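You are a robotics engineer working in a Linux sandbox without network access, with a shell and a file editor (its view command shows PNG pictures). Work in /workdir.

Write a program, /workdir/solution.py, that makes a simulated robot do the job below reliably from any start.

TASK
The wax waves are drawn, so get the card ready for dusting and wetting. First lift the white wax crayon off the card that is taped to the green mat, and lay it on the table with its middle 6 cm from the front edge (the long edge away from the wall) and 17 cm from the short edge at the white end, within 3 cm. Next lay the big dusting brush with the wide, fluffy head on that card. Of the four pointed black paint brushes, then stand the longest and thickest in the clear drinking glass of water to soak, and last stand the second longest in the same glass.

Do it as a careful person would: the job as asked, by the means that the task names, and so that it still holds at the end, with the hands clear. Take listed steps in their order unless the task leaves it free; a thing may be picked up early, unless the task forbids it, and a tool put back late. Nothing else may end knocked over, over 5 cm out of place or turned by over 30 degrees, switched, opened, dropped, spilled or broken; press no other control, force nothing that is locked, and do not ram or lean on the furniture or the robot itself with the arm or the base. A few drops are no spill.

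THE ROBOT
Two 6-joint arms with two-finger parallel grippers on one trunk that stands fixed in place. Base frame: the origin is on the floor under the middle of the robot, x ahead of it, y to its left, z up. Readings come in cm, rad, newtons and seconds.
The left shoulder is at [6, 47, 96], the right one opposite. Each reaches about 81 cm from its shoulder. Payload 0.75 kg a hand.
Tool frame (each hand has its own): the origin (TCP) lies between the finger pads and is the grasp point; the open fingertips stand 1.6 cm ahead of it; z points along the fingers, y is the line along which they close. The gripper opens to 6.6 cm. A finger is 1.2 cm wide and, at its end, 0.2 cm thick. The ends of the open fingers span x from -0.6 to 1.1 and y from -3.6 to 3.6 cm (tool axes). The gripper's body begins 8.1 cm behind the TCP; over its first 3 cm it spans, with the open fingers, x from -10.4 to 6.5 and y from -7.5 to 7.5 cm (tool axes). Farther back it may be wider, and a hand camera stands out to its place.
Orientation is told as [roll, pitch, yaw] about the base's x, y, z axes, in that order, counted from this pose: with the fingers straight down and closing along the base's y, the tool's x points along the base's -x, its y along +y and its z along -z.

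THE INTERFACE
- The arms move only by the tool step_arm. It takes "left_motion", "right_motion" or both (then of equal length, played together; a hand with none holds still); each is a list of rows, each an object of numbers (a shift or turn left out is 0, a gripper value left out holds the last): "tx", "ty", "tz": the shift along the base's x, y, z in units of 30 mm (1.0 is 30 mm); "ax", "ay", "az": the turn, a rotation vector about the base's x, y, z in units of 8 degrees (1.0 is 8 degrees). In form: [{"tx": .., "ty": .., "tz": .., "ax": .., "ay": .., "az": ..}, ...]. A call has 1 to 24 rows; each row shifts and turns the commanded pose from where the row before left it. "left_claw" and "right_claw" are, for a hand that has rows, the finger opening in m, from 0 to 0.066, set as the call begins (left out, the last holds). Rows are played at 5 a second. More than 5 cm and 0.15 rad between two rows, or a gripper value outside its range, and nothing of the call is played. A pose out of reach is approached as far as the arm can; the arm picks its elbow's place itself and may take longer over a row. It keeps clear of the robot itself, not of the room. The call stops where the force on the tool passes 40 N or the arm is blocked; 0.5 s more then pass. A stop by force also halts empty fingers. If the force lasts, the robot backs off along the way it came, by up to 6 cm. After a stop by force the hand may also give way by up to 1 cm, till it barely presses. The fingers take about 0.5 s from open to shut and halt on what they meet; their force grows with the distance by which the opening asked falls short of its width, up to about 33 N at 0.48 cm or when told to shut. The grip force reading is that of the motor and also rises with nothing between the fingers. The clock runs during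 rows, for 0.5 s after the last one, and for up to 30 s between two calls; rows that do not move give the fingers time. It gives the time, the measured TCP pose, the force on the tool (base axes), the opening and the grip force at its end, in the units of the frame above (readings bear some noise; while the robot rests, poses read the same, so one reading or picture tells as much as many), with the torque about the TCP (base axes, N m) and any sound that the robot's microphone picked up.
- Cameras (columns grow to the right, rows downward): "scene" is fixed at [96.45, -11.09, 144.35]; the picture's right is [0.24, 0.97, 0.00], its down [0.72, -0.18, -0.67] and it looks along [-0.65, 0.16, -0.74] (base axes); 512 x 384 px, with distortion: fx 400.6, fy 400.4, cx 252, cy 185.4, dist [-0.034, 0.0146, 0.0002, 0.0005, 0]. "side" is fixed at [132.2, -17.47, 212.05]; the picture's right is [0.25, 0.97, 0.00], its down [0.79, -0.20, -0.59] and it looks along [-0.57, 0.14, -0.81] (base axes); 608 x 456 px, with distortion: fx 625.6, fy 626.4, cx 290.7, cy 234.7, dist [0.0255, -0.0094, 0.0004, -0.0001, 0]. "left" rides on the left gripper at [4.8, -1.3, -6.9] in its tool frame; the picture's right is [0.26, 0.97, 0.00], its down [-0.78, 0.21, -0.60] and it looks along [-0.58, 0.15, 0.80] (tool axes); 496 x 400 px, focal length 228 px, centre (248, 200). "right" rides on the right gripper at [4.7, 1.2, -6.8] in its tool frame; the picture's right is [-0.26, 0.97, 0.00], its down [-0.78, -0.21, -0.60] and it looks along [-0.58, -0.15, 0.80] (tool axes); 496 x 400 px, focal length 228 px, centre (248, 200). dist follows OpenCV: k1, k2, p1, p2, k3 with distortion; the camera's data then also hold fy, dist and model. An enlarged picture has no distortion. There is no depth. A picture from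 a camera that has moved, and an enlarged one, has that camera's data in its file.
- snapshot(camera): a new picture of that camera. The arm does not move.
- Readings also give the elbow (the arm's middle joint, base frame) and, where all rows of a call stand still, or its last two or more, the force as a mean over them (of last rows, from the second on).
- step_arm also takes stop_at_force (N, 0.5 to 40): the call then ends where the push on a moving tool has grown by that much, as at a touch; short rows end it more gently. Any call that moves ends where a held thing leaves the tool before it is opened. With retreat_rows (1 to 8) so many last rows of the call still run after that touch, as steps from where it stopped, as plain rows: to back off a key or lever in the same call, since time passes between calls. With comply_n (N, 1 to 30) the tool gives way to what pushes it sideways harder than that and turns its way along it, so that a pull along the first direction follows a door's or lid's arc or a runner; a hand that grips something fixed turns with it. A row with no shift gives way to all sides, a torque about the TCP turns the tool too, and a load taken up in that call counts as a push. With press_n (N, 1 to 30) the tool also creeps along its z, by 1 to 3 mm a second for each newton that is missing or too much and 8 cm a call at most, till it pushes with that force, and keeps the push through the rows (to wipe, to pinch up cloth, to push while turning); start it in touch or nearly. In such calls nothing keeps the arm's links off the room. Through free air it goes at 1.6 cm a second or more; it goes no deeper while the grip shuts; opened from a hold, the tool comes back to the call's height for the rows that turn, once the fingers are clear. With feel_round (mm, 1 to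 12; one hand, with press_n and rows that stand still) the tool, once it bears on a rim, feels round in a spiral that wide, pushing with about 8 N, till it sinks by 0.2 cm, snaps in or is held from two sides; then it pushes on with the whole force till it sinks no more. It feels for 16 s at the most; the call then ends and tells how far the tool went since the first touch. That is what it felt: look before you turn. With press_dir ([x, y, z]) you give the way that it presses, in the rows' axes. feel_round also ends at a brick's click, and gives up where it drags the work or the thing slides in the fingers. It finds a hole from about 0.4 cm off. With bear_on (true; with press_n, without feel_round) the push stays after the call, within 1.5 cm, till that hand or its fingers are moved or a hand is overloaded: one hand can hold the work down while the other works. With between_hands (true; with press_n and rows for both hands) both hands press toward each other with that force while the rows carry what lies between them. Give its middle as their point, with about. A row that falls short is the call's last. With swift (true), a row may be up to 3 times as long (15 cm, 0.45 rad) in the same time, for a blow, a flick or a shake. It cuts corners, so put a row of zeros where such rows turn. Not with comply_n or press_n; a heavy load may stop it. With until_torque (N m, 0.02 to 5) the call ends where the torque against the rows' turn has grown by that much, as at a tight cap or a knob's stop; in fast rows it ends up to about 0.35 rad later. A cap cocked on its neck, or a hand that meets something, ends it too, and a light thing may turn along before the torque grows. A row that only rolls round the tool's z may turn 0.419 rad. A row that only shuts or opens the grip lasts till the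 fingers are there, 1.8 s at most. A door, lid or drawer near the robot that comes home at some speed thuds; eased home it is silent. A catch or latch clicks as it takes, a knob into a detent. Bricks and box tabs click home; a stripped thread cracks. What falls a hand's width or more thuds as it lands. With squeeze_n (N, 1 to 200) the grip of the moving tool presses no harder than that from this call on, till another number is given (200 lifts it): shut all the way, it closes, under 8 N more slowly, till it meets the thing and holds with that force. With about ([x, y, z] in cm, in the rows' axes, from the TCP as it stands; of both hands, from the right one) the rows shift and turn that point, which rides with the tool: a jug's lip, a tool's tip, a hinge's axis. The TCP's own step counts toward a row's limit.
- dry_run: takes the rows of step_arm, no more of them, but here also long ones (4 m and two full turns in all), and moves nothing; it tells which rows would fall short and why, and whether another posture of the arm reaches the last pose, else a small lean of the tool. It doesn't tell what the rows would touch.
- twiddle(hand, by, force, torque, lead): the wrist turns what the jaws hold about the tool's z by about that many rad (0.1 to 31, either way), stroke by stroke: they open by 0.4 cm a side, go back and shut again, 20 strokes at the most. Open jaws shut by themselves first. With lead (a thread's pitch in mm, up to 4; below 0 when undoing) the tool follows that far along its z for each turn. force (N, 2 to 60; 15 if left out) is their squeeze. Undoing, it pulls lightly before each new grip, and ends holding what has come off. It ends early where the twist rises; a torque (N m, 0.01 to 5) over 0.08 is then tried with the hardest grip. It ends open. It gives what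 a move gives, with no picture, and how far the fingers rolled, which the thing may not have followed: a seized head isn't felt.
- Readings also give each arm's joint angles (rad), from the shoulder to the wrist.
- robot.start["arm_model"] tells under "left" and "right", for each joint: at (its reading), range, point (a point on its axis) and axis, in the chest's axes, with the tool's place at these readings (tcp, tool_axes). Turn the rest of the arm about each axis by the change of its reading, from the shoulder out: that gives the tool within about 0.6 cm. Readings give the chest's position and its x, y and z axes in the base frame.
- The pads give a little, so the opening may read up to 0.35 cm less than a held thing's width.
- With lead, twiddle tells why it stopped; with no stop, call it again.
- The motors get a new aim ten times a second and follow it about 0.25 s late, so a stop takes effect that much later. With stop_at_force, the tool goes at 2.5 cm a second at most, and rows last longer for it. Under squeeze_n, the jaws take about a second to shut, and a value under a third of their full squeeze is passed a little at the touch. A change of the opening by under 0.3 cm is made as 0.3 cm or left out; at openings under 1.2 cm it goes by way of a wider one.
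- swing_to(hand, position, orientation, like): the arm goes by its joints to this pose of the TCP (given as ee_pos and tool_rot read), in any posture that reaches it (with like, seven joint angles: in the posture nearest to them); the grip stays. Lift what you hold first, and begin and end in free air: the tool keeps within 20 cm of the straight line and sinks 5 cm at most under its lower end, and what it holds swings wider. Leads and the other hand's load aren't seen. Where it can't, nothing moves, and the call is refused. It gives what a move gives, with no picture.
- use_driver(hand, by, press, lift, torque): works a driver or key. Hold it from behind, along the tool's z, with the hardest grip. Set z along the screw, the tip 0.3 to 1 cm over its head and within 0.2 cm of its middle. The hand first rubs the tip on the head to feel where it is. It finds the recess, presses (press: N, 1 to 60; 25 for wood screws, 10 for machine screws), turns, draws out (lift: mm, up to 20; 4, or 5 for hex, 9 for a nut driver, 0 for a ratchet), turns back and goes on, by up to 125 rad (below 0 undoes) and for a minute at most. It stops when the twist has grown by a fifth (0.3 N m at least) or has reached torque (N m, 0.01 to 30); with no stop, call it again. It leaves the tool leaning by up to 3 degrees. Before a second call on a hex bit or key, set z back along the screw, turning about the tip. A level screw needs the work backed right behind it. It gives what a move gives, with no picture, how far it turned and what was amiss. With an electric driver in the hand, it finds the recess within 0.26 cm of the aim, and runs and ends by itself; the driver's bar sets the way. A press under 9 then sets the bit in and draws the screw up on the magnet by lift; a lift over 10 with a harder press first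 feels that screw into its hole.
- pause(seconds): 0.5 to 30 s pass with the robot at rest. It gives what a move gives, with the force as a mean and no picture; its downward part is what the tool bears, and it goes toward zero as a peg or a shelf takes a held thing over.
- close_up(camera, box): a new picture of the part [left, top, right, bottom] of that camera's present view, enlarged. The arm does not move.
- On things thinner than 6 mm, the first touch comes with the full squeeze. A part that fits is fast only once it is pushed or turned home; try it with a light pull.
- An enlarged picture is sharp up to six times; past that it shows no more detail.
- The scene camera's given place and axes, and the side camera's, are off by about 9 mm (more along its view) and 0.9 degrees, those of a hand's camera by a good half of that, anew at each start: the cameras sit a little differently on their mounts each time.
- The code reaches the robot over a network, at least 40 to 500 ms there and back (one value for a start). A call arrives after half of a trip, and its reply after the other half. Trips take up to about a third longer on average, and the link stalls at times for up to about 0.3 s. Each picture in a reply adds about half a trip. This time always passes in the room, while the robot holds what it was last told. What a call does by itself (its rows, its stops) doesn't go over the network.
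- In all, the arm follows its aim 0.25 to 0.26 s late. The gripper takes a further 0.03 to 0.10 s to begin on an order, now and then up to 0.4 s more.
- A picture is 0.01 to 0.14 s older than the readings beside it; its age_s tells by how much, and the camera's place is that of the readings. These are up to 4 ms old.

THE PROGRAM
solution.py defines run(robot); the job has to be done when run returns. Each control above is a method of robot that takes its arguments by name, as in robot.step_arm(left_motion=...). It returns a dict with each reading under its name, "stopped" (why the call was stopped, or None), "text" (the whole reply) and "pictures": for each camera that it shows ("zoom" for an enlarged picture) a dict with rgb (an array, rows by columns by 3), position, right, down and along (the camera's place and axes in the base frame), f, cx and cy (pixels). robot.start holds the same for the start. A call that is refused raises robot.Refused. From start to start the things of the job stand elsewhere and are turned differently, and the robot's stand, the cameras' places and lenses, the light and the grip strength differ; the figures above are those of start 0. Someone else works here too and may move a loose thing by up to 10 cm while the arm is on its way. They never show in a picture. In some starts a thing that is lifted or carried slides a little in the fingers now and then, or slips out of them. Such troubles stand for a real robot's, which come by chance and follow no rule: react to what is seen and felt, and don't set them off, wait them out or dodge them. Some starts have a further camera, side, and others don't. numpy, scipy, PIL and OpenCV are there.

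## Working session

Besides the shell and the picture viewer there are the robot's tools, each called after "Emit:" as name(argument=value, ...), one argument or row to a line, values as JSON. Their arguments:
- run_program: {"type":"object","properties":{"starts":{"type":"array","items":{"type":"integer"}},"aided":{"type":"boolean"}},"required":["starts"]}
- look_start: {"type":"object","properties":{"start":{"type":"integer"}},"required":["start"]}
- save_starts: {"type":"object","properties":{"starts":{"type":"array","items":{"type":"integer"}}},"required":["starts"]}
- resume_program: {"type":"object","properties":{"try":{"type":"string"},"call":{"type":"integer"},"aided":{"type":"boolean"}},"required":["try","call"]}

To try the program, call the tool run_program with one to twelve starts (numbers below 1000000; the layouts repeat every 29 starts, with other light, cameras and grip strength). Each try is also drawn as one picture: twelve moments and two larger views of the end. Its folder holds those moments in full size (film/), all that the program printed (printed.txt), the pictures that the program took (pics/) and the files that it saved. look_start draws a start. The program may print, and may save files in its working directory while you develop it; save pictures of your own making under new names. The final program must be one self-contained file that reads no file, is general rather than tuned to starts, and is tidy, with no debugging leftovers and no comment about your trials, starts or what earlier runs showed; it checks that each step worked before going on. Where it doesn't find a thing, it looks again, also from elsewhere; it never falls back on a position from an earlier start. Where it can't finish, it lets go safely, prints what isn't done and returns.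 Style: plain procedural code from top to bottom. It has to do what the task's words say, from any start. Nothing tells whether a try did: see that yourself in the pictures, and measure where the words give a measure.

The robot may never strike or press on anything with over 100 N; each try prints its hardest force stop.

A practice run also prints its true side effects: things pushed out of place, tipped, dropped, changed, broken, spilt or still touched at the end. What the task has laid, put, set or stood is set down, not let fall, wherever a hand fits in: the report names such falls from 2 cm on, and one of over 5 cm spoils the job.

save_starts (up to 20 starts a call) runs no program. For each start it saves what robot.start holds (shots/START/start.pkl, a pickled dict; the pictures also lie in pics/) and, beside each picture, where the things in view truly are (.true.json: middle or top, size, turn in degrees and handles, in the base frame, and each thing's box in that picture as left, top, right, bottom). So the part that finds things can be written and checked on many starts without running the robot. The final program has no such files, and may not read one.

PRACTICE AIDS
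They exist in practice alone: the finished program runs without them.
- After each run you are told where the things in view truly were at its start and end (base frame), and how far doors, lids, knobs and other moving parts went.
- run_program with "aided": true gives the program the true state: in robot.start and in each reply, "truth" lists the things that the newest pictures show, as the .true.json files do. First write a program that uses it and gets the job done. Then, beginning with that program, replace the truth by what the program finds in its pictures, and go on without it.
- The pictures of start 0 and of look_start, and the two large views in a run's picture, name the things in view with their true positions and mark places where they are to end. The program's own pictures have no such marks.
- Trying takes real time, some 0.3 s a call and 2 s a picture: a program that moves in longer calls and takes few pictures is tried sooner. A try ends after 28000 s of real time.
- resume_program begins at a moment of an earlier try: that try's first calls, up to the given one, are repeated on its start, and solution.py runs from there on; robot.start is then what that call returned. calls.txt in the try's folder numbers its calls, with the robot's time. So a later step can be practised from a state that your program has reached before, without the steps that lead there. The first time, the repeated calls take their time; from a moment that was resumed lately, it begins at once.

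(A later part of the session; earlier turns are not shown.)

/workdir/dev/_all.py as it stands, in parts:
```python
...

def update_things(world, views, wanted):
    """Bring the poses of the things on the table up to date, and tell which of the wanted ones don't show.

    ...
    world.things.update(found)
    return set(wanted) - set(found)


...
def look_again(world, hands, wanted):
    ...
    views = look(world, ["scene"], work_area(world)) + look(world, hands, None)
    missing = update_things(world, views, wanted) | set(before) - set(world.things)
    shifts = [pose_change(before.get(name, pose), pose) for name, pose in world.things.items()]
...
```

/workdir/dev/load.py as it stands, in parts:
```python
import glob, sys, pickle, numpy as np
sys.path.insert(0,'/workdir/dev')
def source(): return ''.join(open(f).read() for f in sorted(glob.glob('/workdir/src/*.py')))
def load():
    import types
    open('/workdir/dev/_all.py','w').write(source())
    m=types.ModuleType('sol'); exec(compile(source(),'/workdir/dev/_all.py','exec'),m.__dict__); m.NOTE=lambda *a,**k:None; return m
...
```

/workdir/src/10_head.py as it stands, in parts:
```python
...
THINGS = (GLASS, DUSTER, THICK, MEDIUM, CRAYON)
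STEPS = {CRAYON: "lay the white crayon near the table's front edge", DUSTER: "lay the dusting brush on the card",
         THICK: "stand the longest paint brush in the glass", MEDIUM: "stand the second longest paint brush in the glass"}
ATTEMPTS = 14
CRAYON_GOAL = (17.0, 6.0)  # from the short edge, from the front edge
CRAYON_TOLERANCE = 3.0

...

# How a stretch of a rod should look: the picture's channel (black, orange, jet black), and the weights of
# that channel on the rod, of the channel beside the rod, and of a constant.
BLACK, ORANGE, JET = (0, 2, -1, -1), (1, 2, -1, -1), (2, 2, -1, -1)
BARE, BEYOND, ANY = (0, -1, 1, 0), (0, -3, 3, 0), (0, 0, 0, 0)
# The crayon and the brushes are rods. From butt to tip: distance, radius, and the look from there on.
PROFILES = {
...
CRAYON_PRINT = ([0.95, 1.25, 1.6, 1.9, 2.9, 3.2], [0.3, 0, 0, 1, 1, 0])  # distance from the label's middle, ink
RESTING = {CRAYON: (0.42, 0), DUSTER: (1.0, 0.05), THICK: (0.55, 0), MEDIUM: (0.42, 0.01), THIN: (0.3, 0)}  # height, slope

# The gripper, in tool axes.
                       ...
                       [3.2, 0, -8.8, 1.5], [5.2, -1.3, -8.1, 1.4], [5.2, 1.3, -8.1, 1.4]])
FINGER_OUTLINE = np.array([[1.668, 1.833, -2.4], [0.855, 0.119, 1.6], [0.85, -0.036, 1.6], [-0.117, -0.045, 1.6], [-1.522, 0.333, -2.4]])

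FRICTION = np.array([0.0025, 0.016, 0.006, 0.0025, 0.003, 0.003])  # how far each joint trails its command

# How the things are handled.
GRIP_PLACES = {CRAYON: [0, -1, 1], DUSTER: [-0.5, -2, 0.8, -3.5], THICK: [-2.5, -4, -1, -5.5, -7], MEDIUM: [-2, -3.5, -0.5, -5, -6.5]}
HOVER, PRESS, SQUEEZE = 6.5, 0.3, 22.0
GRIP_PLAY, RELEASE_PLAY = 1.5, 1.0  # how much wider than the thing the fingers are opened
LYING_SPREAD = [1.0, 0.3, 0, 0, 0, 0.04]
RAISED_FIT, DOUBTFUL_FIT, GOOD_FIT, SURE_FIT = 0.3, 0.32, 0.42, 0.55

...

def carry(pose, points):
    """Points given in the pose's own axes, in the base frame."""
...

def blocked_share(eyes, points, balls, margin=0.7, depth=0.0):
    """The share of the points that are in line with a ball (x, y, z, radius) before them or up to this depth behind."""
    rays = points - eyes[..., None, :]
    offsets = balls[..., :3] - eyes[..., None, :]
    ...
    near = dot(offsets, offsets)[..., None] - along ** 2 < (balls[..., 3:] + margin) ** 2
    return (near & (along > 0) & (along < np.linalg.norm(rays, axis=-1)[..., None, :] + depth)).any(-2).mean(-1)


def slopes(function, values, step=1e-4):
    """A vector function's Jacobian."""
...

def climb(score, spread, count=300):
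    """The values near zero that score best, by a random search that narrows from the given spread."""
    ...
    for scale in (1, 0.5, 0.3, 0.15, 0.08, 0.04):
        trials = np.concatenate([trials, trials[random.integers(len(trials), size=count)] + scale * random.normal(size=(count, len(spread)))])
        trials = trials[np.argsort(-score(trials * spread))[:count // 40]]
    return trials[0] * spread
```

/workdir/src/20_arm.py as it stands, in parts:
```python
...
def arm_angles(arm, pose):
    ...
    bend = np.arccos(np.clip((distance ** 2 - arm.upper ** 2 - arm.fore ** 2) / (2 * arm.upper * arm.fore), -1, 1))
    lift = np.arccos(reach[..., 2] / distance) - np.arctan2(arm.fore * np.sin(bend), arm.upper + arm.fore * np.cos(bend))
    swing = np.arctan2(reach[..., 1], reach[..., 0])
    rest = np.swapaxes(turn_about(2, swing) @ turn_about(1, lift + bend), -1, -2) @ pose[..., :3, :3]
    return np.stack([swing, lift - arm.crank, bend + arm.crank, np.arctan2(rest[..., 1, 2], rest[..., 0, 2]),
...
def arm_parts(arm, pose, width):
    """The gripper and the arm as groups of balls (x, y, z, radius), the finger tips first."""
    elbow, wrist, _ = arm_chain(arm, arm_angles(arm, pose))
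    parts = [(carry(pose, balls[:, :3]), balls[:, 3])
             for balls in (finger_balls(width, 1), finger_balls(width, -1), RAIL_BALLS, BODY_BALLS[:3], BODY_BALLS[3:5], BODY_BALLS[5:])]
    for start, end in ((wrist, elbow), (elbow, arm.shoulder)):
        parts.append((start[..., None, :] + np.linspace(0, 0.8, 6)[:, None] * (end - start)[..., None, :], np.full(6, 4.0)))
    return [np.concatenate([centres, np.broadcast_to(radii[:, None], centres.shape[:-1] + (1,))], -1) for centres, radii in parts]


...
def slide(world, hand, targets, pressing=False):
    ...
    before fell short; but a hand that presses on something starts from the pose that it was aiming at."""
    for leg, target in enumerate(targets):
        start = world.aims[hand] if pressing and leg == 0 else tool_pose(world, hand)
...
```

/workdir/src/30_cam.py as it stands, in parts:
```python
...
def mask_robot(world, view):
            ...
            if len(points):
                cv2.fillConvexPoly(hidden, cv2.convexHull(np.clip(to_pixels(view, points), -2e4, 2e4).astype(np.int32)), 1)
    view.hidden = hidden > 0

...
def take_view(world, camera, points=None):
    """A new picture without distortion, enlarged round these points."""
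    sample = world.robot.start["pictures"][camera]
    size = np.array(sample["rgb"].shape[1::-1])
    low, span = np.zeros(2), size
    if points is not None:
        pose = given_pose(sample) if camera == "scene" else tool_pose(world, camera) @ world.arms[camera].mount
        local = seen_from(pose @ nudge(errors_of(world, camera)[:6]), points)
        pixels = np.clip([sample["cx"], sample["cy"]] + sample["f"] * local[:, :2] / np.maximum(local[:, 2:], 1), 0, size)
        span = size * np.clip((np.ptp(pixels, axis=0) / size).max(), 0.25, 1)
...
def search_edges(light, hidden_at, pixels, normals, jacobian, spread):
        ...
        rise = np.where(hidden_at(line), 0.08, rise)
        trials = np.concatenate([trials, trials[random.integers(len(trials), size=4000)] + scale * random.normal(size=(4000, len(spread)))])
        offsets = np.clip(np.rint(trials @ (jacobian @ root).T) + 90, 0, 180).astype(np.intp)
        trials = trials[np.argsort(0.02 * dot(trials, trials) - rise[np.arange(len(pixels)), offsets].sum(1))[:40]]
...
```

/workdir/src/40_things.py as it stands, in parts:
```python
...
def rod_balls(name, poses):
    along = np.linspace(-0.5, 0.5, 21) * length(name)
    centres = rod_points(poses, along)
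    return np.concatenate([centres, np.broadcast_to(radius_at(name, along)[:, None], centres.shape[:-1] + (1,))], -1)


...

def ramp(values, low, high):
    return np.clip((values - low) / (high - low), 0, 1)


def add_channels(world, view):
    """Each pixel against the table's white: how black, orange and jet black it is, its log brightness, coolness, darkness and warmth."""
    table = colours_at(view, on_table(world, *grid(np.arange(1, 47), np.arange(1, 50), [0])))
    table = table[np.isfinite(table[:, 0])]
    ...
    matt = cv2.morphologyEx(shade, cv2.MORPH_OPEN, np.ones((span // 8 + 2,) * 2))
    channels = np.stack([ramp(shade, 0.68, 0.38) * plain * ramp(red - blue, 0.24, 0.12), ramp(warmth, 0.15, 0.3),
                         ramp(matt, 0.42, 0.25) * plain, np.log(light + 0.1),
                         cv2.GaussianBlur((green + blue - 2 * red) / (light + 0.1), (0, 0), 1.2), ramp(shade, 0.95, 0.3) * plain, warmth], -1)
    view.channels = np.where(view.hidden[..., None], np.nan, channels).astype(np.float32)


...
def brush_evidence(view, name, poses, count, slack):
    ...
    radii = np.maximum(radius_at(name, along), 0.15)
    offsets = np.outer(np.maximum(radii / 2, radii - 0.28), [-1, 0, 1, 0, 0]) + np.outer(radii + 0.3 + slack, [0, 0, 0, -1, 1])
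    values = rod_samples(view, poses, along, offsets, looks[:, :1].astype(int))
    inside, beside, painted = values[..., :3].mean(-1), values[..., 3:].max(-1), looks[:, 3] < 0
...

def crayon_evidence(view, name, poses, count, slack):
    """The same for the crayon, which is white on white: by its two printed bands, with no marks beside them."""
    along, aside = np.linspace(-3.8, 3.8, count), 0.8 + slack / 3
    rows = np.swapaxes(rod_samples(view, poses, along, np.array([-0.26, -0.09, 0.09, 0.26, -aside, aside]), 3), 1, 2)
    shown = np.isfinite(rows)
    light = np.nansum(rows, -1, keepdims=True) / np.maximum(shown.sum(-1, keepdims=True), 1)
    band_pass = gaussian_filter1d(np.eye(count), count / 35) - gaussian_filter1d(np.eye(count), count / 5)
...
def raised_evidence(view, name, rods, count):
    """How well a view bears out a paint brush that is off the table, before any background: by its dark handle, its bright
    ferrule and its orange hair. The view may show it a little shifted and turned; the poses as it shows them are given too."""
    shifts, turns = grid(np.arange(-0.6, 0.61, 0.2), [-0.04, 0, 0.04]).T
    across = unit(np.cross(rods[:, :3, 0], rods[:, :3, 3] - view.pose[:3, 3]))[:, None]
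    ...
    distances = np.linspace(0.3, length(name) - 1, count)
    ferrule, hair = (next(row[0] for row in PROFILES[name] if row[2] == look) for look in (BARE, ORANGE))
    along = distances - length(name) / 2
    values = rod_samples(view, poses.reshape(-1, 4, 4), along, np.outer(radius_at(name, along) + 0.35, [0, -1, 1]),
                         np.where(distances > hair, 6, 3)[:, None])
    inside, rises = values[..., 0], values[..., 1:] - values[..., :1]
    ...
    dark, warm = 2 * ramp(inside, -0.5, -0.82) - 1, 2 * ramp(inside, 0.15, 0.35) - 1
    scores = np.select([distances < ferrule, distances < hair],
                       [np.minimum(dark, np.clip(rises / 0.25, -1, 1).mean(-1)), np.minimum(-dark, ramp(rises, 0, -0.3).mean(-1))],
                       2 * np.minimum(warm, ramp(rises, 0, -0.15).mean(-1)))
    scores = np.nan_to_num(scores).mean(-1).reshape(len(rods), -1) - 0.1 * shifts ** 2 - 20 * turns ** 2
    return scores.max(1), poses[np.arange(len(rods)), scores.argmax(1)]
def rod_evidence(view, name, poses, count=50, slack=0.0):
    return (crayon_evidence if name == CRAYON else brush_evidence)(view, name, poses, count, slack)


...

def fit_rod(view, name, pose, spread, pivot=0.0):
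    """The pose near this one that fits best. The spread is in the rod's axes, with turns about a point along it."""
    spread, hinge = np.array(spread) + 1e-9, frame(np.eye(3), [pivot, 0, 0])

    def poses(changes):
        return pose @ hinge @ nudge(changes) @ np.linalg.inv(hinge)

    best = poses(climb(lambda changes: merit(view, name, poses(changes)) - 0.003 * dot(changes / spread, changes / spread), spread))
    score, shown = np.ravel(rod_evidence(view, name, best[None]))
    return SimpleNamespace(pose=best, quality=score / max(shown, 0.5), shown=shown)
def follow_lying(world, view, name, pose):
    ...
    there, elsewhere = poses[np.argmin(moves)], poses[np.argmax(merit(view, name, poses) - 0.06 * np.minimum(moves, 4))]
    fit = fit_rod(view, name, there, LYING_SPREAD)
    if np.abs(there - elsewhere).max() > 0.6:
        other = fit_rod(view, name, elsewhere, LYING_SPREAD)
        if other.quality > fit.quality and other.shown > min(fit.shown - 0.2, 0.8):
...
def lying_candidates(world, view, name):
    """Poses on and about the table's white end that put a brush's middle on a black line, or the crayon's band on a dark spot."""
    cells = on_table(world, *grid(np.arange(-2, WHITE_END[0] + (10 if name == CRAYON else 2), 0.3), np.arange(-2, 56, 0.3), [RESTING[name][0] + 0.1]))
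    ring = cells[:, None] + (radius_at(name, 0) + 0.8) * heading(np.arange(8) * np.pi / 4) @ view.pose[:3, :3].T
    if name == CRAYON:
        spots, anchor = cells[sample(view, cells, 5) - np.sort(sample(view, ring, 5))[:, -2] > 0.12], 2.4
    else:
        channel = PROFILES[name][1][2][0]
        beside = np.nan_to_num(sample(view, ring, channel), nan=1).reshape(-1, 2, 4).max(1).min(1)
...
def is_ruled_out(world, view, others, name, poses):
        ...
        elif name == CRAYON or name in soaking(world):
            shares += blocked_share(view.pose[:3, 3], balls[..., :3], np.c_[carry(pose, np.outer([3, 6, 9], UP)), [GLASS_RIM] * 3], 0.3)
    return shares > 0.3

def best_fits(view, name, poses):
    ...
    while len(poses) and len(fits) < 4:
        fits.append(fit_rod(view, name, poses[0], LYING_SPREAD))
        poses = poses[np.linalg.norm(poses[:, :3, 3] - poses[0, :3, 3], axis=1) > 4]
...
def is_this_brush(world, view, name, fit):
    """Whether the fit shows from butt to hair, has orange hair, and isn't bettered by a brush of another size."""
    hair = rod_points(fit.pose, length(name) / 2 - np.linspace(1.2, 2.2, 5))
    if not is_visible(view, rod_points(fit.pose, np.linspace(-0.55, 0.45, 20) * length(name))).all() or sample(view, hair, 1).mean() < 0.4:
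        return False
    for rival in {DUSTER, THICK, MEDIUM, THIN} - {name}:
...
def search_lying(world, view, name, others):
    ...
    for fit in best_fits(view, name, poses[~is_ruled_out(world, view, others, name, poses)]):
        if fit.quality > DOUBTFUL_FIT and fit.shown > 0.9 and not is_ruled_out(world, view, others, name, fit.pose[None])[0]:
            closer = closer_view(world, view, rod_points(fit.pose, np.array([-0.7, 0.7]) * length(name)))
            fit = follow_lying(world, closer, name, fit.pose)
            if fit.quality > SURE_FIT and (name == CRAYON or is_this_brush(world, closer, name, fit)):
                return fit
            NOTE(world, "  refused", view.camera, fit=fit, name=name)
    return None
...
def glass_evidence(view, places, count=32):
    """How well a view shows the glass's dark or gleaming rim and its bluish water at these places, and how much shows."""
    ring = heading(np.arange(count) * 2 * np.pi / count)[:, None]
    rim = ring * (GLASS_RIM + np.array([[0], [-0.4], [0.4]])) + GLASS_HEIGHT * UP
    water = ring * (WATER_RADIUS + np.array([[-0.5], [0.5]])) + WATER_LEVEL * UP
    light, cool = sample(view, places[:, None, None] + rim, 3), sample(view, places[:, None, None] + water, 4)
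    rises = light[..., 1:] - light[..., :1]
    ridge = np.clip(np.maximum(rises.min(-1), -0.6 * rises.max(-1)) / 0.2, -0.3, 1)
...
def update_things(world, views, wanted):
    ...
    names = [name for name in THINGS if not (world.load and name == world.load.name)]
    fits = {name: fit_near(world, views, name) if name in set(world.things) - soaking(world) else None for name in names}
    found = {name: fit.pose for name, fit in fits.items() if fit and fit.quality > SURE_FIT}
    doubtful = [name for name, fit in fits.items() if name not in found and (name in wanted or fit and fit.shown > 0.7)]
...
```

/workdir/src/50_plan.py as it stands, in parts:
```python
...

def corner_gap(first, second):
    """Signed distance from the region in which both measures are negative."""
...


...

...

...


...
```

```bash
cd /workdir && cp -r src /tmp/src_before_tidy && python - <<'EOF'
import sys; sys.path.insert(0,'dev')
from edit import *
sub('src/10_head.py',
('''STEPS = {CRAYON: "lay the white crayon near the table's front edge", DUSTER: "lay the dusting brush on the card",
         THICK: "stand the longest paint brush in the glass", MEDIUM: "stand the second longest paint brush in the glass"}
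''','''STEPS = {CRAYON: "lay the white crayon near the table's front edge",
         DUSTER: "lay the dusting brush on the card",
         THICK: "stand the longest paint brush in the glass",
         MEDIUM: "stand the second longest paint brush in the glass"}
'''),
('''# How a stretch of a rod should look: the picture's channel (black, orange, jet black), and the weights of
# that channel on the rod, of the channel beside the rod, and of a constant.
BLACK, ORANGE, JET = (0, 2, -1, -1), (1, 2, -1, -1), (2, 2, -1, -1)
BARE, BEYOND, ANY = (0, -1, 1, 0), (0, -3, 3, 0), (0, 0, 0, 0)
''','''# The channels that are made from each picture.
IS_BLACK, IS_ORANGE, IS_JET, LOG_LIGHT, COOLNESS, DARKNESS, WARMTH = range(7)
# How a stretch of a rod should look: a channel, its weights on the rod and beside it, and a constant.
BLACK, ORANGE, JET = (IS_BLACK, 2, -1, -1), (IS_ORANGE, 2, -1, -1), (IS_JET, 2, -1, -1)
BARE, BEYOND, ANY = (IS_BLACK, -1, 1, 0), (IS_BLACK, -3, 3, 0), (IS_BLACK, 0, 0, 0)
'''),
('''RESTING = {CRAYON: (0.42, 0), DUSTER: (1.0, 0.05), THICK: (0.55, 0), MEDIUM: (0.42, 0.01), THIN: (0.3, 0)}  # height, slope
''','''# The height of a lying rod's middle and its slope.
RESTING = {CRAYON: (0.42, 0), DUSTER: (1.0, 0.05), THICK: (0.55, 0), MEDIUM: (0.42, 0.01), THIN: (0.3, 0)}
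'''),
('''FINGER_OUTLINE = np.array([[1.668, 1.833, -2.4], [0.855, 0.119, 1.6], [0.85, -0.036, 1.6], [-0.117, -0.045, 1.6], [-1.522, 0.333, -2.4]])
''','''FINGER_OUTLINE = np.array([[1.668, 1.833, -2.4], [0.855, 0.119, 1.6], [0.85, -0.036, 1.6], [-0.117, -0.045, 1.6],
                           [-1.522, 0.333, -2.4]])
'''),
('''GRIP_PLACES = {CRAYON: [0, -1, 1], DUSTER: [-0.5, -2, 0.8, -3.5], THICK: [-2.5, -4, -1, -5.5, -7], MEDIUM: [-2, -3.5, -0.5, -5, -6.5]}
''','''GRIP_PLACES = {CRAYON: [0, -1, 1], DUSTER: [-0.5, -2, 0.8, -3.5],  # from the middle toward the tip, the best first
               THICK: [-2.5, -4, -1, -5.5, -7], MEDIUM: [-2, -3.5, -0.5, -5, -6.5]}
GRIP_PITCHES = np.radians([0, 10, -10, 20, -20, 28, -28, 36, -36, 44, -44])
GRIP_ROLLS = np.radians([0, 8, -8, 15, -15, 20, -20, 23, -23, 26, -26, 30, -30])
'''),
('''LYING_SPREAD = [1.0, 0.3, 0, 0, 0, 0.04]
RAISED_FIT''','''
# How far a fit may move a lying rod in its own axes, and how well fits have to score.
LYING_SPREAD = np.array([1.0, 0.3, 0, 0, 0, 0.04]) + 1e-9
RAISED_FIT'''),
('''def carry(pose, points):''','''def turned(pose, axis, angle):
    """The pose turned about one of its own axes."""
    return pose @ frame(turn_about(axis, angle), np.zeros(3))


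def carry(pose, points):'''),
('''def blocked_share(eyes, points, balls, margin=0.7, depth=0.0):
    """The share of the points that are in line with a ball (x, y, z, radius) before them or up to this depth behind."""
''','''def make_balls(centres, radii):
    """Balls are rows of x, y, z and radius."""
    return np.concatenate([centres, np.broadcast_to(np.reshape(radii, (-1, 1)), centres.shape[:-1] + (1,))], -1)


def corner_gap(first, second):
    """Signed distance from the region in which both measures are negative."""
    return np.hypot(np.maximum(first, 0), np.maximum(second, 0)) + np.minimum(np.maximum(first, second), 0)


def blocked_share(eyes, points, balls, margin=0.7):
    """The share of the points that the balls hide from the eye."""
'''),
('''[..., None, :] + depth)).any''','''[..., None, :])).any'''),
('''def climb(score''','''def with_variants(random, trials, count, scale):
    """The trials of a random search, followed by so many new ones near them."""
    parents = trials[random.integers(len(trials), size=count)]
    return np.concatenate([trials, parents + scale * random.normal(size=parents.shape)])


def climb(score'''),
('''        trials = np.concatenate([trials, trials[random.integers(len(trials), size=count)] + scale * random.normal(size=(count, len(spread)))])
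''','''        trials = with_variants(random, trials, count, scale)
'''),
('''def slopes(function''','''def ramp(values, low, high):
    return np.clip((values - low) / (high - low), 0, 1)


def slopes(function'''))
sub('src/20_arm.py',
('''    lift = np.arccos(reach[..., 2] / distance) - np.arctan2(arm.fore * np.sin(bend), arm.upper + arm.fore * np.cos(bend))
''','''    lift = np.arccos(reach[..., 2] / distance)
    lift = lift - np.arctan2(arm.fore * np.sin(bend), arm.upper + arm.fore * np.cos(bend))
'''),
('''as groups of balls (x, y, z, radius), the finger''','''as groups of balls, the finger'''),
('''    parts = [(carry(pose, balls[:, :3]), balls[:, 3])
             for balls in (finger_balls(width, 1), finger_balls(width, -1), RAIL_BALLS, BODY_BALLS[:3], BODY_BALLS[3:5], BODY_BALLS[5:])]
''','''    groups = [finger_balls(width, 1), finger_balls(width, -1), RAIL_BALLS, *np.split(BODY_BALLS, [3, 5])]
    parts = [make_balls(carry(pose, balls[:, :3]), balls[:, 3]) for balls in groups]
'''),
('''        parts.append((start[..., None, :] + np.linspace(0, 0.8, 6)[:, None] * (end - start)[..., None, :], np.full(6, 4.0)))
    return [np.concatenate([centres, np.broadcast_to(radii[:, None], centres.shape[:-1] + (1,))], -1) for centres, radii in parts]
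''','''        centres = start[..., None, :] + np.linspace(0, 0.8, 6)[:, None] * (end - start)[..., None, :]
        parts.append(make_balls(centres, 4.0))
    return parts
'''),
('''    for leg, target in enumerate(targets):''','''    for leg, target in enumerate(targets):'''))
sub('src/30_cam.py',
('''                cv2.fillConvexPoly(hidden, cv2.convexHull(np.clip(to_pixels(view, points), -2e4, 2e4).astype(np.int32)), 1)
''','''                pixels = np.clip(to_pixels(view, points), -2e4, 2e4).astype(np.int32)
                cv2.fillConvexPoly(hidden, cv2.convexHull(pixels), 1)
'''),
('''    sample = world.robot.start["pictures"][camera]
    size = np.array(sample["rgb"].shape[1::-1])
''','''    first = world.robot.start["pictures"][camera]
    size = np.array(first["rgb"].shape[1::-1])
'''),('given_pose(sample) if','given_pose(first) if'),
('''[sample["cx"], sample["cy"]] + sample["f"] *''','''[first["cx"], first["cy"]] + first["f"] *'''),
('''        trials = np.concatenate([trials, trials[random.integers(len(trials), size=4000)] + scale * random.normal(size=(4000, len(spread)))])
''','''        trials = with_variants(random, trials, 4000, scale)
'''))
sub('src/40_things.py',
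('''    centres = rod_points(poses, along)
    return np.concatenate([centres, np.broadcast_to(radius_at(name, along)[:, None], centres.shape[:-1] + (1,))], -1)
''','''    return make_balls(rod_points(poses, along), radius_at(name, along))
'''),
('''def ramp(values, low, high):
    return np.clip((values - low) / (high - low), 0, 1)


''',''),
('''    """Each pixel against the table's white: how black, orange and jet black it is, its log brightness, coolness, darkness and warmth."""
''','''    """Judge each pixel's colour against the table's white. Hidden pixels get NaN."""
'''),
('''    channels = np.stack([ramp(shade, 0.68, 0.38) * plain * ramp(red - blue, 0.24, 0.12), ramp(warmth, 0.15, 0.3),
                         ramp(matt, 0.42, 0.25) * plain, np.log(light + 0.1),
                         cv2.GaussianBlur((green + blue - 2 * red) / (light + 0.1), (0, 0), 1.2), ramp(shade, 0.95, 0.3) * plain, warmth], -1)
    view.channels = np.where(view.hidden[..., None], np.nan, channels).astype(np.float32)
''','''    view.channels = np.empty(light.shape + (7,), np.float32)
    view.channels[..., IS_BLACK] = ramp(shade, 0.68, 0.38) * plain * ramp(red - blue, 0.24, 0.12)
    view.channels[..., IS_ORANGE] = ramp(warmth, 0.15, 0.3)
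    view.channels[..., IS_JET] = ramp(matt, 0.42, 0.25) * plain
    view.channels[..., LOG_LIGHT] = np.log(light + 0.1)
    view.channels[..., COOLNESS] = cv2.GaussianBlur((green + blue - 2 * red) / (light + 0.1), (0, 0), 1.2)
    view.channels[..., DARKNESS] = ramp(shade, 0.95, 0.3) * plain
    view.channels[..., WARMTH] = warmth
    view.channels[view.hidden] = np.nan
'''),
('''    offsets = np.outer(np.maximum(radii / 2, radii - 0.28), [-1, 0, 1, 0, 0]) + np.outer(radii + 0.3 + slack, [0, 0, 0, -1, 1])
''','''    offsets = np.c_[np.outer(np.maximum(radii / 2, radii - 0.28), [-1, 0, 1]), np.outer(radii + 0.3 + slack, [-1, 1])]
'''),
('def crayon_evidence(view, name, poses, count, slack):','def crayon_evidence(view, poses, count, slack):'),
('''    along, aside = np.linspace(-3.8, 3.8, count), 0.8 + slack / 3
    rows = np.swapaxes(rod_samples(view, poses, along, np.array([-0.26, -0.09, 0.09, 0.26, -aside, aside]), 3), 1, 2)
''','''    along, aside = np.linspace(-3.8, 3.8, count), 0.8 + slack / 3
    offsets = np.array([-0.26, -0.09, 0.09, 0.26, -aside, aside])
    rows = np.swapaxes(rod_samples(view, poses, along, offsets, LOG_LIGHT), 1, 2)
'''),
('''    """How well a view bears out a paint brush that is off the table, before any background: by its dark handle, its bright
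    ferrule and its orange hair. The view may show it a little shifted and turned; the poses as it shows them are given too."""
''','''    """How well a view bears out a paint brush off the table, by its dark handle, bright ferrule and orange hair.

    The view may show it a little shifted and turned. Returns the scores and the poses as the view shows them.
    """
'''),
('''    ferrule, hair = (next(row[0] for row in PROFILES[name] if row[2] == look) for look in (BARE, ORANGE))
''','''    ferrule, hair = (next(row[0] for row in PROFILES[name] if row[2] == kind) for kind in (BARE, ORANGE))
'''),
('np.where(distances > hair, 6, 3)','np.where(distances > hair, WARMTH, LOG_LIGHT)'),
('''    scores = np.select([distances < ferrule, distances < hair],
                       [np.minimum(dark, np.clip(rises / 0.25, -1, 1).mean(-1)), np.minimum(-dark, ramp(rises, 0, -0.3).mean(-1))],
                       2 * np.minimum(warm, ramp(rises, 0, -0.15).mean(-1)))
''','''    as_handle = np.minimum(dark, np.clip(rises / 0.25, -1, 1).mean(-1))
    as_ferrule = np.minimum(-dark, ramp(rises, 0, -0.3).mean(-1))
    as_hair = 2 * np.minimum(warm, ramp(rises, 0, -0.15).mean(-1))
    scores = np.select([distances < ferrule, distances < hair], [as_handle, as_ferrule], as_hair)
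'''),
('''    return (crayon_evidence if name == CRAYON else brush_evidence)(view, name, poses, count, slack)
''','''    if name == CRAYON:
        return crayon_evidence(view, poses, count, slack)
    return brush_evidence(view, name, poses, count, slack)
'''),
('''def fit_rod(view, name, pose, spread, pivot=0.0):
    """The pose near this one that fits best. The spread is in the rod's axes, with turns about a point along it."""
    spread, hinge = np.array(spread) + 1e-9, frame(np.eye(3), [pivot, 0, 0])

    def poses(changes):
        return pose @ hinge @ nudge(changes) @ np.linalg.inv(hinge)

    best = poses(climb(lambda changes: merit(view, name, poses(changes)) - 0.003 * dot(changes / spread, changes / spread), spread))
''','''def fit_rod(view, name, pose):
    """The pose of a lying rod near this one that fits best."""
    def rating(changes):
        return merit(view, name, pose @ nudge(changes)) - 0.003 * np.square(changes / LYING_SPREAD).sum(-1)

    best = pose @ nudge(climb(rating, LYING_SPREAD))
'''),
('fit_rod(view, name, there, LYING_SPREAD)','fit_rod(view, name, there)'),
('fit_rod(view, name, elsewhere, LYING_SPREAD)','fit_rod(view, name, elsewhere)'),
('fit_rod(view, name, poses[0], LYING_SPREAD)','fit_rod(view, name, poses[0])'),
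('''    """Poses on and about the table's white end that put a brush's middle on a black line, or the crayon's band on a dark spot."""
    cells = on_table(world, *grid(np.arange(-2, WHITE_END[0] + (10 if name == CRAYON else 2), 0.3), np.arange(-2, 56, 0.3), [RESTING[name][0] + 0.1]))
''','''    """Poses about the table's white end with a brush's middle on a black line or a crayon's band on a dark spot."""
    far_end = WHITE_END[0] + (10 if name == CRAYON else 2)
    cells = on_table(world, *grid(np.arange(-2, far_end, 0.3), np.arange(-2, 56, 0.3), [RESTING[name][0] + 0.1]))
'''),
('''        spots, anchor = cells[sample(view, cells, 5) - np.sort(sample(view, ring, 5))[:, -2] > 0.12], 2.4
''','''        spots, anchor = cells[sample(view, cells, DARKNESS) - np.sort(sample(view, ring, DARKNESS))[:, -2] > 0.12], 2.4
'''),
('''            shares += blocked_share(view.pose[:3, 3], balls[..., :3], np.c_[carry(pose, np.outer([3, 6, 9], UP)), [GLASS_RIM] * 3], 0.3)
''','''            glass = make_balls(carry(pose, np.outer([3, 6, 9], UP)), GLASS_RIM)
            shares += blocked_share(view.pose[:3, 3], balls[..., :3], glass, 0.3)
'''),
('''    hair = rod_points(fit.pose, length(name) / 2 - np.linspace(1.2, 2.2, 5))
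    if not is_visible(view, rod_points(fit.pose, np.linspace(-0.55, 0.45, 20) * length(name))).all() or sample(view, hair, 1).mean() < 0.4:
''','''    whole = rod_points(fit.pose, np.linspace(-0.55, 0.45, 20) * length(name))
    hair = rod_points(fit.pose, length(name) / 2 - np.linspace(1.2, 2.2, 5))
    if not is_visible(view, whole).all() or sample(view, hair, IS_ORANGE).mean() < 0.4:
'''),
('''        if fit.quality > DOUBTFUL_FIT and fit.shown > 0.9 and not is_ruled_out(world, view, others, name, fit.pose[None])[0]:
            closer = closer_view(world, view, rod_points(fit.pose, np.array([-0.7, 0.7]) * length(name)))
            fit = follow_lying(world, closer, name, fit.pose)
            if fit.quality > SURE_FIT and (name == CRAYON or is_this_brush(world, closer, name, fit)):
                return fit
            NOTE(''','''        if fit.quality < DOUBTFUL_FIT or fit.shown < 0.9 or is_ruled_out(world, view, others, name, fit.pose[None])[0]:
            continue
        closer = closer_view(world, view, rod_points(fit.pose, np.array([-0.7, 0.7]) * length(name)))
        fit = follow_lying(world, closer, name, fit.pose)
        if fit.quality > SURE_FIT and (name == CRAYON or is_this_brush(world, closer, name, fit)):
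            return fit
        NOTE('''),
('''    """How well a view shows the glass's dark or gleaming rim and its bluish water at these places, and how much shows."""
''','''    """How well a view bears out the glass at these places, by its rim and its bluish water, and how much shows."""
'''),
('''    light, cool = sample(view, places[:, None, None] + rim, 3), sample(view, places[:, None, None] + water, 4)
''','''    light = sample(view, places[:, None, None] + rim, LOG_LIGHT)
    cool = sample(view, places[:, None, None] + water, COOLNESS)
'''),
('''    fits = {name: fit_near(world, views, name) if name in set(world.things) - soaking(world) else None for name in names}
''','''    known = set(world.things) - soaking(world)
    fits = {name: fit_near(world, views, name) if name in known else None for name in names}
'''))
sub('src/50_plan.py',
('''def corner_gap(first, second):
    """Signed distance from the region in which both measures are negative."""
    return np.hypot(np.maximum(first, 0), np.maximum(second, 0)) + np.minimum(np.maximum(first, second), 0)


''',''),
('''    """Tool poses, in all rolls, that bring the target over or between the finger tips as seen from each of these places."""
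''','''    """Tool poses, in all rolls, with the camera at one of these places and the target near the finger tips."""
'''),
('''    poses = viewpoints(arm, grid([22, 30, 38], np.sign(arm.shoulder[1]) * np.array([35, 41]), [110, 118]), points.mean(0))
    costs = viewing_costs(world, hand, poses, points) + 8 * blocked_share(scene_eye(world), points, arm_balls(arm, poses, OPEN))
''','''    eyes = grid([22, 30, 38], np.sign(arm.shoulder[1]) * np.array([35, 41]), [110, 118])
    poses = viewpoints(arm, eyes, points.mean(0))
    costs = viewing_costs(world, hand, poses, points)
    costs += 8 * blocked_share(scene_eye(world), points, arm_balls(arm, poses, OPEN))
'''),
('''    """Bring one of these hands over the table, to see the points against its white in a posture unlike the earlier ones."""
''','''    """Bring one of these hands to see the points against the white table, in a posture unlike the earlier ones."""
'''),
('''            costs += 4 * shortfall(np.linalg.norm((arm_angles(arm, poses) - angles) * [2, 2, 1.5, 1.5, 1.5, 0.7], axis=1), 3)
''','''            changes = (arm_angles(arm, poses) - angles) * [2, 2, 1.5, 1.5, 1.5, 0.7]
            costs += 4 * shortfall(np.linalg.norm(changes, axis=1), 3)
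'''),
('world.things[name] @ frame(turn_about(0, roll), np.zeros(3))','turned(world.things[name], 0, roll)'),
('''    lowest = (carry(poses, tips[:, :3] * [1, 0, 1])[..., 2] - tips[:, 3]).min(1) - (radius_at(name, along) + 0.1) * np.abs(axes[:, 2, 1])
''','''    lowest = (carry(poses, tips[:, :3] * [1, 0, 1])[..., 2] - tips[:, 3]).min(1)
    lowest -= (radius_at(name, along) + 0.1) * np.abs(axes[:, 2, 1])
'''),
('''    pitches, rolls = np.radians([0, 10, -10, 20, -20, 28, -28, 36, -36, 44, -44]), np.radians([0, 8, -8, 15, -15, 20, -20, 23, -23, 26, -26, 30, -30])
    grips = grid(GRIP_PLACES[name], pitches, rolls, [0, np.pi])
''','''    grips = grid(GRIP_PLACES[name], GRIP_PITCHES, GRIP_ROLLS, [0, np.pi])
'''),
('''    costs = 0.5 * crayon_miss(world, poses) ** 2 + 9 * ramp(crayon_miss(world, poses), 2.1, 2.9) + 2 * gap_costs(gap, 2.5) + 4 * shortfall(table_inset(world, balls[..., :3]).min(-1), 2)
''','''    miss, inset = crayon_miss(world, poses), table_inset(world, balls[..., :3]).min(-1)
    costs = 0.5 * miss ** 2 + 9 * ramp(miss, 2.1, 2.9) + 2 * gap_costs(gap, 2.5) + 4 * shortfall(inset, 2)
'''),
('''    poses = lying(world, DUSTER, mat[:3, 3] - back[:, None] * ways + aside[:, None] * np.cross(UP, ways), yaw_of(mat) + yaw)
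''','''    middles = mat[:3, 3] - back[:, None] * ways + aside[:, None] * np.cross(UP, ways)
    poses = lying(world, DUSTER, middles, yaw_of(mat) + yaw)
'''),
('''    if name == THICK and MEDIUM in world.things:
''','''    if name == THICK and MEDIUM in world.things:  # leave room for the hand that takes the next brush
'''),
('''        costs = costs + 4 * shortfall(np.linalg.norm(butts - rod_points(world.things[MEDIUM], GRIP_PLACES[MEDIUM][:1]), axis=1), 22)
''','''        next_grip = rod_points(world.things[MEDIUM], GRIP_PLACES[MEDIUM][:1])
        costs = costs + 4 * shortfall(np.linalg.norm(butts - next_grip, axis=1), 22)
'''),
('''    """From where a rod is to end to where its way down begins: for a paint brush, with its tip over the glass's middle."""
''','''    """From where a rod is to end to where its way down begins: a paint brush's with its tip over the glass."""
'''),
('''    rods, costs = brush_places(world, name) if in_glass else crayon_places(world) if name == CRAYON else duster_places(world)
    rolls = np.arange(24) * np.pi / 12 if in_glass else np.radians([0, 8, -8, 16, -16, 24, -24])
    rods = (rods[:, None] @ frame(turn_about(0, rolls), np.zeros(3))).reshape(-1, 4, 4)
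    costs = (costs[:, None] + (0 if in_glass else (rolls / 0.3) ** 2) + 0 * rolls).ravel()
''','''    if in_glass:
        rods, costs = brush_places(world, name)
        rolls, roll_weight = np.arange(24) * np.pi / 12, 0
    else:
        rods, costs = crayon_places(world) if name == CRAYON else duster_places(world)
        rolls, roll_weight = np.radians([0, 8, -8, 16, -16, 24, -24]), 11
    rods, costs = turned(rods[:, None], 0, rolls).reshape(-1, 4, 4), (costs[:, None] + roll_weight * rolls ** 2).ravel()
'''),
('''    costs += reach_costs(arm, poses) + 0.5 * reach_costs(arm, shifted(poses, shifts)) + 2 * ramp(poses[:, 2, 2], -0.6, 0.1) ** 2
''','''    costs += reach_costs(arm, poses) + 0.5 * reach_costs(arm, shifted(poses, shifts))
    costs += 2 * ramp(poses[:, 2, 2], -0.6, 0.1) ** 2
'''),
('''        costs += 1.5 * blocked_share(scene_eye(world), rod_points(way[0] @ hold, np.linspace(0, 9, 5)), arm_balls(arm, way[0], 1))
''','''        lower_half = rod_points(way[0] @ hold, np.linspace(0, 9, 5))
        costs += 1.5 * blocked_share(scene_eye(world), lower_half, arm_balls(arm, way[0], 1))
'''),
('''    options = sorted(grip_options(world, "left", name) + grip_options(world, "right", name), key=lambda option: option.cost)
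    best, least, deliveries = None, np.inf, {}
    for option in options:
''','''    options = grip_options(world, "left", name) + grip_options(world, "right", name)
    best, least, deliveries = None, np.inf, {}
    for option in sorted(options, key=lambda option: option.cost):
'''))
sub('src/60_look.py',
('''    return on_table(world, *grid(np.linspace(-2, 48, 6), np.linspace(-2, 44, 6), [0]), *grid([0, 12], [0, 20, 40], [10]))
''','''    low, high = grid(np.linspace(-2, 48, 6), np.linspace(-2, 44, 6), [0]), grid([0, 12], [0, 20, 40], [10])
    return on_table(world, *low, *high)
'''),
('''    points = np.concatenate([rod_points(world.things[name], np.arange(-10, 11, 4)) for name in soaking(world)] or [points])
''','''    if soaking(world):
        points = np.concatenate([rod_points(world.things[name], np.arange(-10, 11, 4)) for name in soaking(world)])
'''),
('''    """Find all things with the hands parked, look from elsewhere for any that don't show, and tell which are missing."""
''','''    """Find all things with the hands parked, look from elsewhere for any that don't show, and tell what is missing."""
'''),
('''    """Look while a hand is at work. Tells whether all is where it was and the wanted things show, and gives the last view."""
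''','''    """Look while a hand is at work. Returns whether nothing has moved and the wanted things show, and the last view."""
'''),
('''        holds = hinge @ frame(turn_about(1, swings), np.zeros(3)) @ np.linalg.inv(hinge) @ shifted(load.hold, np.outer(slides, load.hold[:3, 0]))
''','''        slid = shifted(load.hold, np.outer(slides, load.hold[:3, 0]))
        holds = turned(hinge, 1, swings) @ np.linalg.inv(hinge) @ slid
'''),
('''        slides, swings = grid(slides[best] + np.arange(-0.75, 0.8, 0.25), swings[best] + np.arange(-0.06, 0.07, 0.015)).T
''','''        slides, swings = (grid(np.linspace(-0.75, 0.75, 7), np.linspace(-0.06, 0.06, 9)) + [slides[best], swings[best]]).T
'''))
sub('src/70_job.py',
('''def check_load(world):''','''def held_pose(world):
    return tool_pose(world, world.load.hand) @ world.load.hold


def check_load(world):'''),
('fit_rod(view, name, world.things[name], LYING_SPREAD)','fit_rod(view, name, world.things[name])'),
('''        world.things[name] = shifted(fit.pose, dot((world.things[name] - fit.pose)[:3, 3], fit.pose[:3, 0]) * fit.pose[:3, 0])
''','''        way = fit.pose[:3, 0]
        world.things[name] = shifted(fit.pose, dot((world.things[name] - fit.pose)[:3, 3], way) * way)
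'''),
('''    if not 0.62 * width < opening(world, hand) < width + 0.25 or seen_from(pose, tool_pose(world, hand)[None, :3, 3])[0, 2] < -0.7:
''','''    too_high = dot((pose - tool_pose(world, hand))[:3, 3], pose[:3, 2]) > 0.7
    if too_high or not 0.62 * width < opening(world, hand) < width + 0.25:
'''),
('''    world.things[name], world.load = pose @ world.load.hold, None''','''    world.things[name], world.load = held_pose(world), None'''),
('''        ends = rod_points(np.array([shifted(pose, shift), tool_pose(world, load.hand)]) @ load.hold, [-10, 10])
''','''        ends = rod_points(np.array([shifted(pose, shift) @ load.hold, held_pose(world)]), [-10, 10])
'''),
('''        if is_upright(tool_pose(world, load.hand) @ load.hold):
            depth = table_height(world) + GLASS_HEIGHT + 3 - rod_balls(load.name, tool_pose(world, load.hand) @ load.hold)[:, 2].min()
''','''        if is_upright(held_pose(world)):
            depth = table_height(world) + GLASS_HEIGHT + 3 - rod_balls(load.name, held_pose(world))[:, 2].min()
'''),
('''        balls = np.concatenate([arm_balls(world.arms[load.hand], poses, opening(world, load.hand)), rod_balls(load.name, poses @ load.hold)], 1)
''','''        balls = np.concatenate([arm_balls(world.arms[load.hand], poses, opening(world, load.hand)),
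                                rod_balls(load.name, poses @ load.hold)], 1)
'''),
('''    world = SimpleNamespace(robot=robot, reading=robot.start, arms={hand: describe_arm(robot.start, hand) for hand in HANDS},
                            calibration=np.zeros(len(CALIBRATION_SPREAD)), covariance=np.diag(CALIBRATION_SPREAD ** 2),
                            leads={hand: np.zeros(6) for hand in HANDS}, aims={}, things={}, whites={},
                            handled=set(), set_down=set(), load=None)
''','''    world = SimpleNamespace(
        robot=robot, reading=robot.start, arms={hand: describe_arm(robot.start, hand) for hand in HANDS},
        calibration=np.zeros(len(CALIBRATION_SPREAD)), covariance=np.diag(CALIBRATION_SPREAD ** 2), whites={},
        leads={hand: np.zeros(6) for hand in HANDS}, aims={}, things={}, handled=set(), set_down=set(), load=None)
'''))
EOF
grep -n '' src/*.py | grep -v 'NOTE(' | awk -F: '{l=$0; sub(/^[^:]*:[^:]*:/,"",l); if (length(l)>120) print length(l)" "$0}'; cat dev/fake.py | head -80; cat dev/t13.py dev/t30.py
```

```text
122 src/60_look.py:120:        slides, swings = (grid(np.linspace(-0.75, 0.75, 7), np.linspace(-0.06, 0.06, 9)) + [slides[best], swings[best]]).T
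from load import *
import truth
from logs import true_table
from scipy.spatial.transform import Rotation as Rot
np.set_printoptions(suppress=True,linewidth=200,precision=2)
class Fake:
    class Refused(Exception): pass
    def __init__(self,S,start):
        self.S=S; self.start=start; self.r={k:v for k,v in start.items() if k!='pictures'}; self.arms={h:S.describe_arm(start,h) for h in S.HANDS}; self.rows=0; self.calls=0
    def step_arm(self,**k):
        S=self.S; self.calls+=1
        for h in S.HANDS:
            rows=k.get(h+'_motion')
            if not rows: continue
            P=S.read_pose(self.r,h); self.rows+=len(rows); assert len(rows)<=24
            for row in rows:
                t=np.array([row.get(a,0) for a in ('tx','ty','tz')])*3; w=np.array([row.get(a,0) for a in ('ax','ay','az')])*np.radians(8)
                assert np.linalg.norm(t)<=5 and np.linalg.norm(w)<=.15,(t,w)
                P=S.frame(S.turn(w)@P[:3,:3],P[:3,3]+t)
            self.r=dict(self.r); arm=self.arms[h]
            self.r[h+'_ee_pos']=P[:3,3]; self.r[h+'_tool_rot']=Rot.from_matrix(P[:3,:3]@np.diag([-1.,1,-1])).as_euler('xyz')
            q=np.zeros(7); q[arm.joints]=S.arm_angles(arm,P)*arm.signs; self.r[h+'_joint angles']=q
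            if h+'_claw' in k: self.r[h+'_gripper_width']=k[h+'_claw']*100
        return self.r
def fake_world(S,s):
    d=truth.start(s); w=bare_world(S,d); w.robot=Fake(S,d); w.things={}; w.load=None
    T=truth.things(s); TT=true_table(dict(start=dict(truth=list(T.values())))); c,u,v=TT[:2,3],TT[:2,0],TT[:2,1]; a=np.arctan2(u[1],u[0])
    w.calibration[:7]=np.r_[c,76,a,39,17,0]
    return w,T
from fake import *
from logs import NAMES,true_pose
import time
S=load()
def setup(s):
    w,T=fake_world(S,s); w.soaked=set()
    for h in S.HANDS: S.watch(w,h,S.work_area(w))
    for n,t in T.items():
        if n in NAMES and n!='thin paint brush':
            m=NAMES[n]; P=true_pose(S,t)
            w.things[m]=S.shifted(P,[0,0,-4.6]) if m=='glass' else S.lying(w,m,P[None,:3,3],np.radians([t['yaw']]))[0]
    return w
if __name__=='__main__':
  for s in range(int(sys.argv[1]),int(sys.argv[2])):
    w=setup(s); out=f'{s:2d}'
    for n in (S.CRAYON,S.DUSTER,S.THICK,S.MEDIUM):
        t=time.time()
        try: o=S.plan_grip(w,n)
        except S.Trouble as e: out+=' | FAIL'; continue
        P,H=S.grip_poses(w,n,o.grip[None]); rod,c=S.plan_delivery(w,o.hand,n,H[0]); arm=w.arms[o.hand]
        D=rod@np.linalg.inv(H[0])
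        out+=f" | {o.hand[0]} s{o.grip[0]:.1f} p{np.degrees(o.grip[1]):.0f} r{np.degrees(o.grip[2]):.0f} c{o.cost:.1f}+{c:.1f} j{S.joint_room(arm,S.arm_angles(arm,P[0])):.2f},{S.joint_room(arm,S.arm_angles(arm,D)):.2f} g{S.hand_gaps(w,o.hand,P[0],2.4,[n]):.1f},{S.hand_gaps(w,o.hand,D,2,[n]):.1f}"
        if n==S.CRAYON: out+=f" d{np.linalg.norm((rod[:3,3]-S.crayon_goal(w))[:2]):.1f}"
        if n in (S.THICK,S.MEDIUM):
            out+=f" l{np.degrees(np.arccos(-rod[2,0])):.0f} t{np.degrees(np.arccos(-D[2,2])):.0f}"
            b=np.arctan2(-rod[1,0],-rod[0,0]); rod=S.standing(n,w.things['glass'],*np.array([[b],[.68],[2.9],[0]]))[0]
        out+=f" {time.time()-t:.0f}s"
        w.things[n]=rod
    print(out,flush=True)
"""search benchmark without close-ups"""
from picview import *
import time
S=load(); S.closer_view=lambda w,v,p:v
names=[getattr(S,a) for a in sys.argv[1].split(',')]
def sets():
    w,v,T=pic_view(S,'015_start8','037_zoom',8); yield '8z',w,[v],T
    yield from start_sets(S,range(0,40,1))
t=time.time(); Q={n:[] for n in names}
for s,w,views,T in sets():
  for v in views:
    S.add_channels(w,v); w.things={}
    for n in names:
        f=S.search_lying(w,v,n,{k:P for k,P in T.items() if k==S.GLASS})
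        if n not in T: continue
        P=S.lying(w,n,T[n][None,:3,3],S.yaw_of(T[n])[None])[0]; sh=S.rod_evidence(v,n,P[None])[1][0]
        if f is None:
            if sh>.9: print(s,v.camera,n,'MISSED shown %.2f q %.2f'%(sh,S.fit_rod(v,n,P,S.LYING_SPREAD).quality))
        elif np.linalg.norm((f.pose-P)[:2,3])>1.6 or (n!=S.CRAYON and f.pose[:3,0]@P[:3,0]<.9): print(s,v.camera,n,'WRONG q %.2f shown %.2f'%(f.quality,f.shown),(f.pose-P)[:2,3],'true shown %.2f'%sh)
        else: Q[n].append(f.quality)
print(time.time()-t,{n:(len(q),np.percentile(q,[0,10,50])) for n,q in Q.items()})
```

```bash
cd /workdir && export OPENBLAS_NUM_THREADS=1; python - <<'EOF'
import sys; sys.path.insert(0,'dev')
from edit import *
sub('src/60_look.py',
('''        slides, swings = (grid(np.linspace(-0.75, 0.75, 7), np.linspace(-0.06, 0.06, 9)) + [slides[best], swings[best]]).T
''','''        slides, swings = grid(slides[best] + 0.25 * np.arange(-3, 4), swings[best] + 0.015 * np.arange(-4, 5)).T
'''),
('''update_things(world, views, wanted) | set(before) - set(world.things)''','''update_things(world, views, wanted)'''))
sub('src/40_things.py',('''    return set(wanted) - set(found)
''','''    return (set(wanted) - set(found)) | (known - set(world.things))
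'''),('''and tell which of the wanted ones don't show.''','''and tell which are gone or are wanted and don't show.'''))
sub('dev/t30.py',('S.fit_rod(v,n,P,S.LYING_SPREAD)','S.fit_rod(v,n,P)'))
EOF
python dev/t13.py 0 8 > dev/o1.txt &
sed 's#/workdir/src/#/tmp/src_before_tidy/#; s#dev/_all.py#dev/_old.py#g' dev/load.py > /tmp/load_old.py; mkdir -p /tmp/old && cp dev/*.py /tmp/old/ && cp /tmp/load_old.py /tmp/old/load.py && sed -i "s#sys.path.insert(0,'/workdir/dev')##" /tmp/old/load.py && python /tmp/old/t13.py 0 8 > dev/o2.txt; wait; diff <(sed 's/ [0-9]*s//g' dev/o1.txt) <(sed 's/ [0-9]*s//g' dev/o2.txt) && echo same; cat dev/o1.txt | head -3; python dev/t39.py | tail -2 & python dev/t42.py | tail -3; wait; python - <<'EOF'
import sys; sys.path.insert(0,'dev')
from t13 import *
w=setup(0)
try: print(S.inspect(w,['right'],np.array([[140.,90,76]]),{'left':[],'right':[]}))
except S.Trouble as e: print('trouble',e)
EOF
```

```text
same
 0 | r s-1.0 p10 r-26 c8.0+3.4 j0.11,0.35 g4.4,1.5 d1.4 1s | r s-3.5 p20 r0 c1.8+2.5 j0.39,0.28 g4.8,4.8 0s | l s-2.5 p10 r0 c0.5+0.1 j0.43,0.72 g5.0,3.3 l30 t55 0s | r s-5.0 p20 r0 c1.9+0.6 j0.47,0.56 g0.9,4.3 l26 t45 0s
 1 | r s-1.0 p10 r-26 c8.0+4.1 j0.11,0.34 g4.4,1.3 d0.8 2s | r s-3.5 p20 r0 c1.8+2.5 j0.39,0.28 g4.8,4.8 0s | l s-1.0 p-10 r0 c2.2+1.5 j0.25,0.58 g2.1,1.2 l30 t71 1s | r s-3.5 p20 r8 c2.3+0.7 j0.39,0.50 g0.8,3.5 l26 t59 0s
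 2 | r s-1.0 p10 r0 c0.2+2.1 j0.52,0.46 g6.6,1.4 d1.4 2s | r s-0.5 p10 r0 c0.1+0.2 j0.55,0.49 g1.6,6.6 0s | l s-5.5 p20 r8 c3.3+0.0 j0.34,0.87 g1.0,6.2 l30 t51 0s | l s-2.0 p0 r0 c0.6+1.1 j0.52,0.73 g0.9,1.8 l26 t68 0s
02026/56  | lon in   0.58 d 0.7 c0.943 | sec OUT -0.00 d 17.4 c0.924
02026/75  | lon in   0.67 d 0.2 c0.920 | sec in   0.49 d 0.1 c0.450
38.81720757484436
[[0.27 0.21 0.27 0.13 0.2  0.35]
 [0.69 0.41 1.2  0.53 0.39 1.73]] 79.60006499290466
trouble there is no free place to look from
```

```bash
cd /workdir && export OPENBLAS_NUM_THREADS=1; (python dev/t30.py CRAYON,DUSTER | tail -12) & python dev/t30.py THICK,MEDIUM | tail -22; wait
```

```text
2 scene dusting brush MISSED shown 0.97 q 0.77
13 right white crayon WRONG q 0.55 shown 1.00 [ 32.17 -15.17] true shown 0.00
24 right dusting brush MISSED shown 0.92 q 0.73
27 left white crayon MISSED shown 1.00 q 0.25
38 left white crayon MISSED shown 1.00 q -0.00
155.69340443611145 {'white crayon': (81, array([0.64, 0.79, 0.9 ])), 'dusting brush': (42, array([0.56, 0.64, 0.81]))}
4 left second longest paint brush MISSED shown 0.91 q 0.90
10 scene second longest paint brush MISSED shown 1.00 q 0.58
19 scene second longest paint brush MISSED shown 1.00 q 0.61
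21 scene second longest paint brush MISSED shown 1.00 q 0.54
24 left second longest paint brush MISSED shown 0.97 q 0.86
27 left second longest paint brush MISSED shown 0.91 q 0.93
31 scene second longest paint brush MISSED shown 1.00 q 0.66
37 scene second longest paint brush MISSED shown 1.00 q 0.46
38 scene second longest paint brush MISSED shown 1.00 q 0.60
164.51429200172424 {'longest paint brush': (51, array([0.67, 0.77, 0.89])), 'second longest paint brush': (43, array([0.62, 0.73, 0.87]))}
```

```bash
cd /workdir && dev/build.sh
```

```text
1737 solution.py
```

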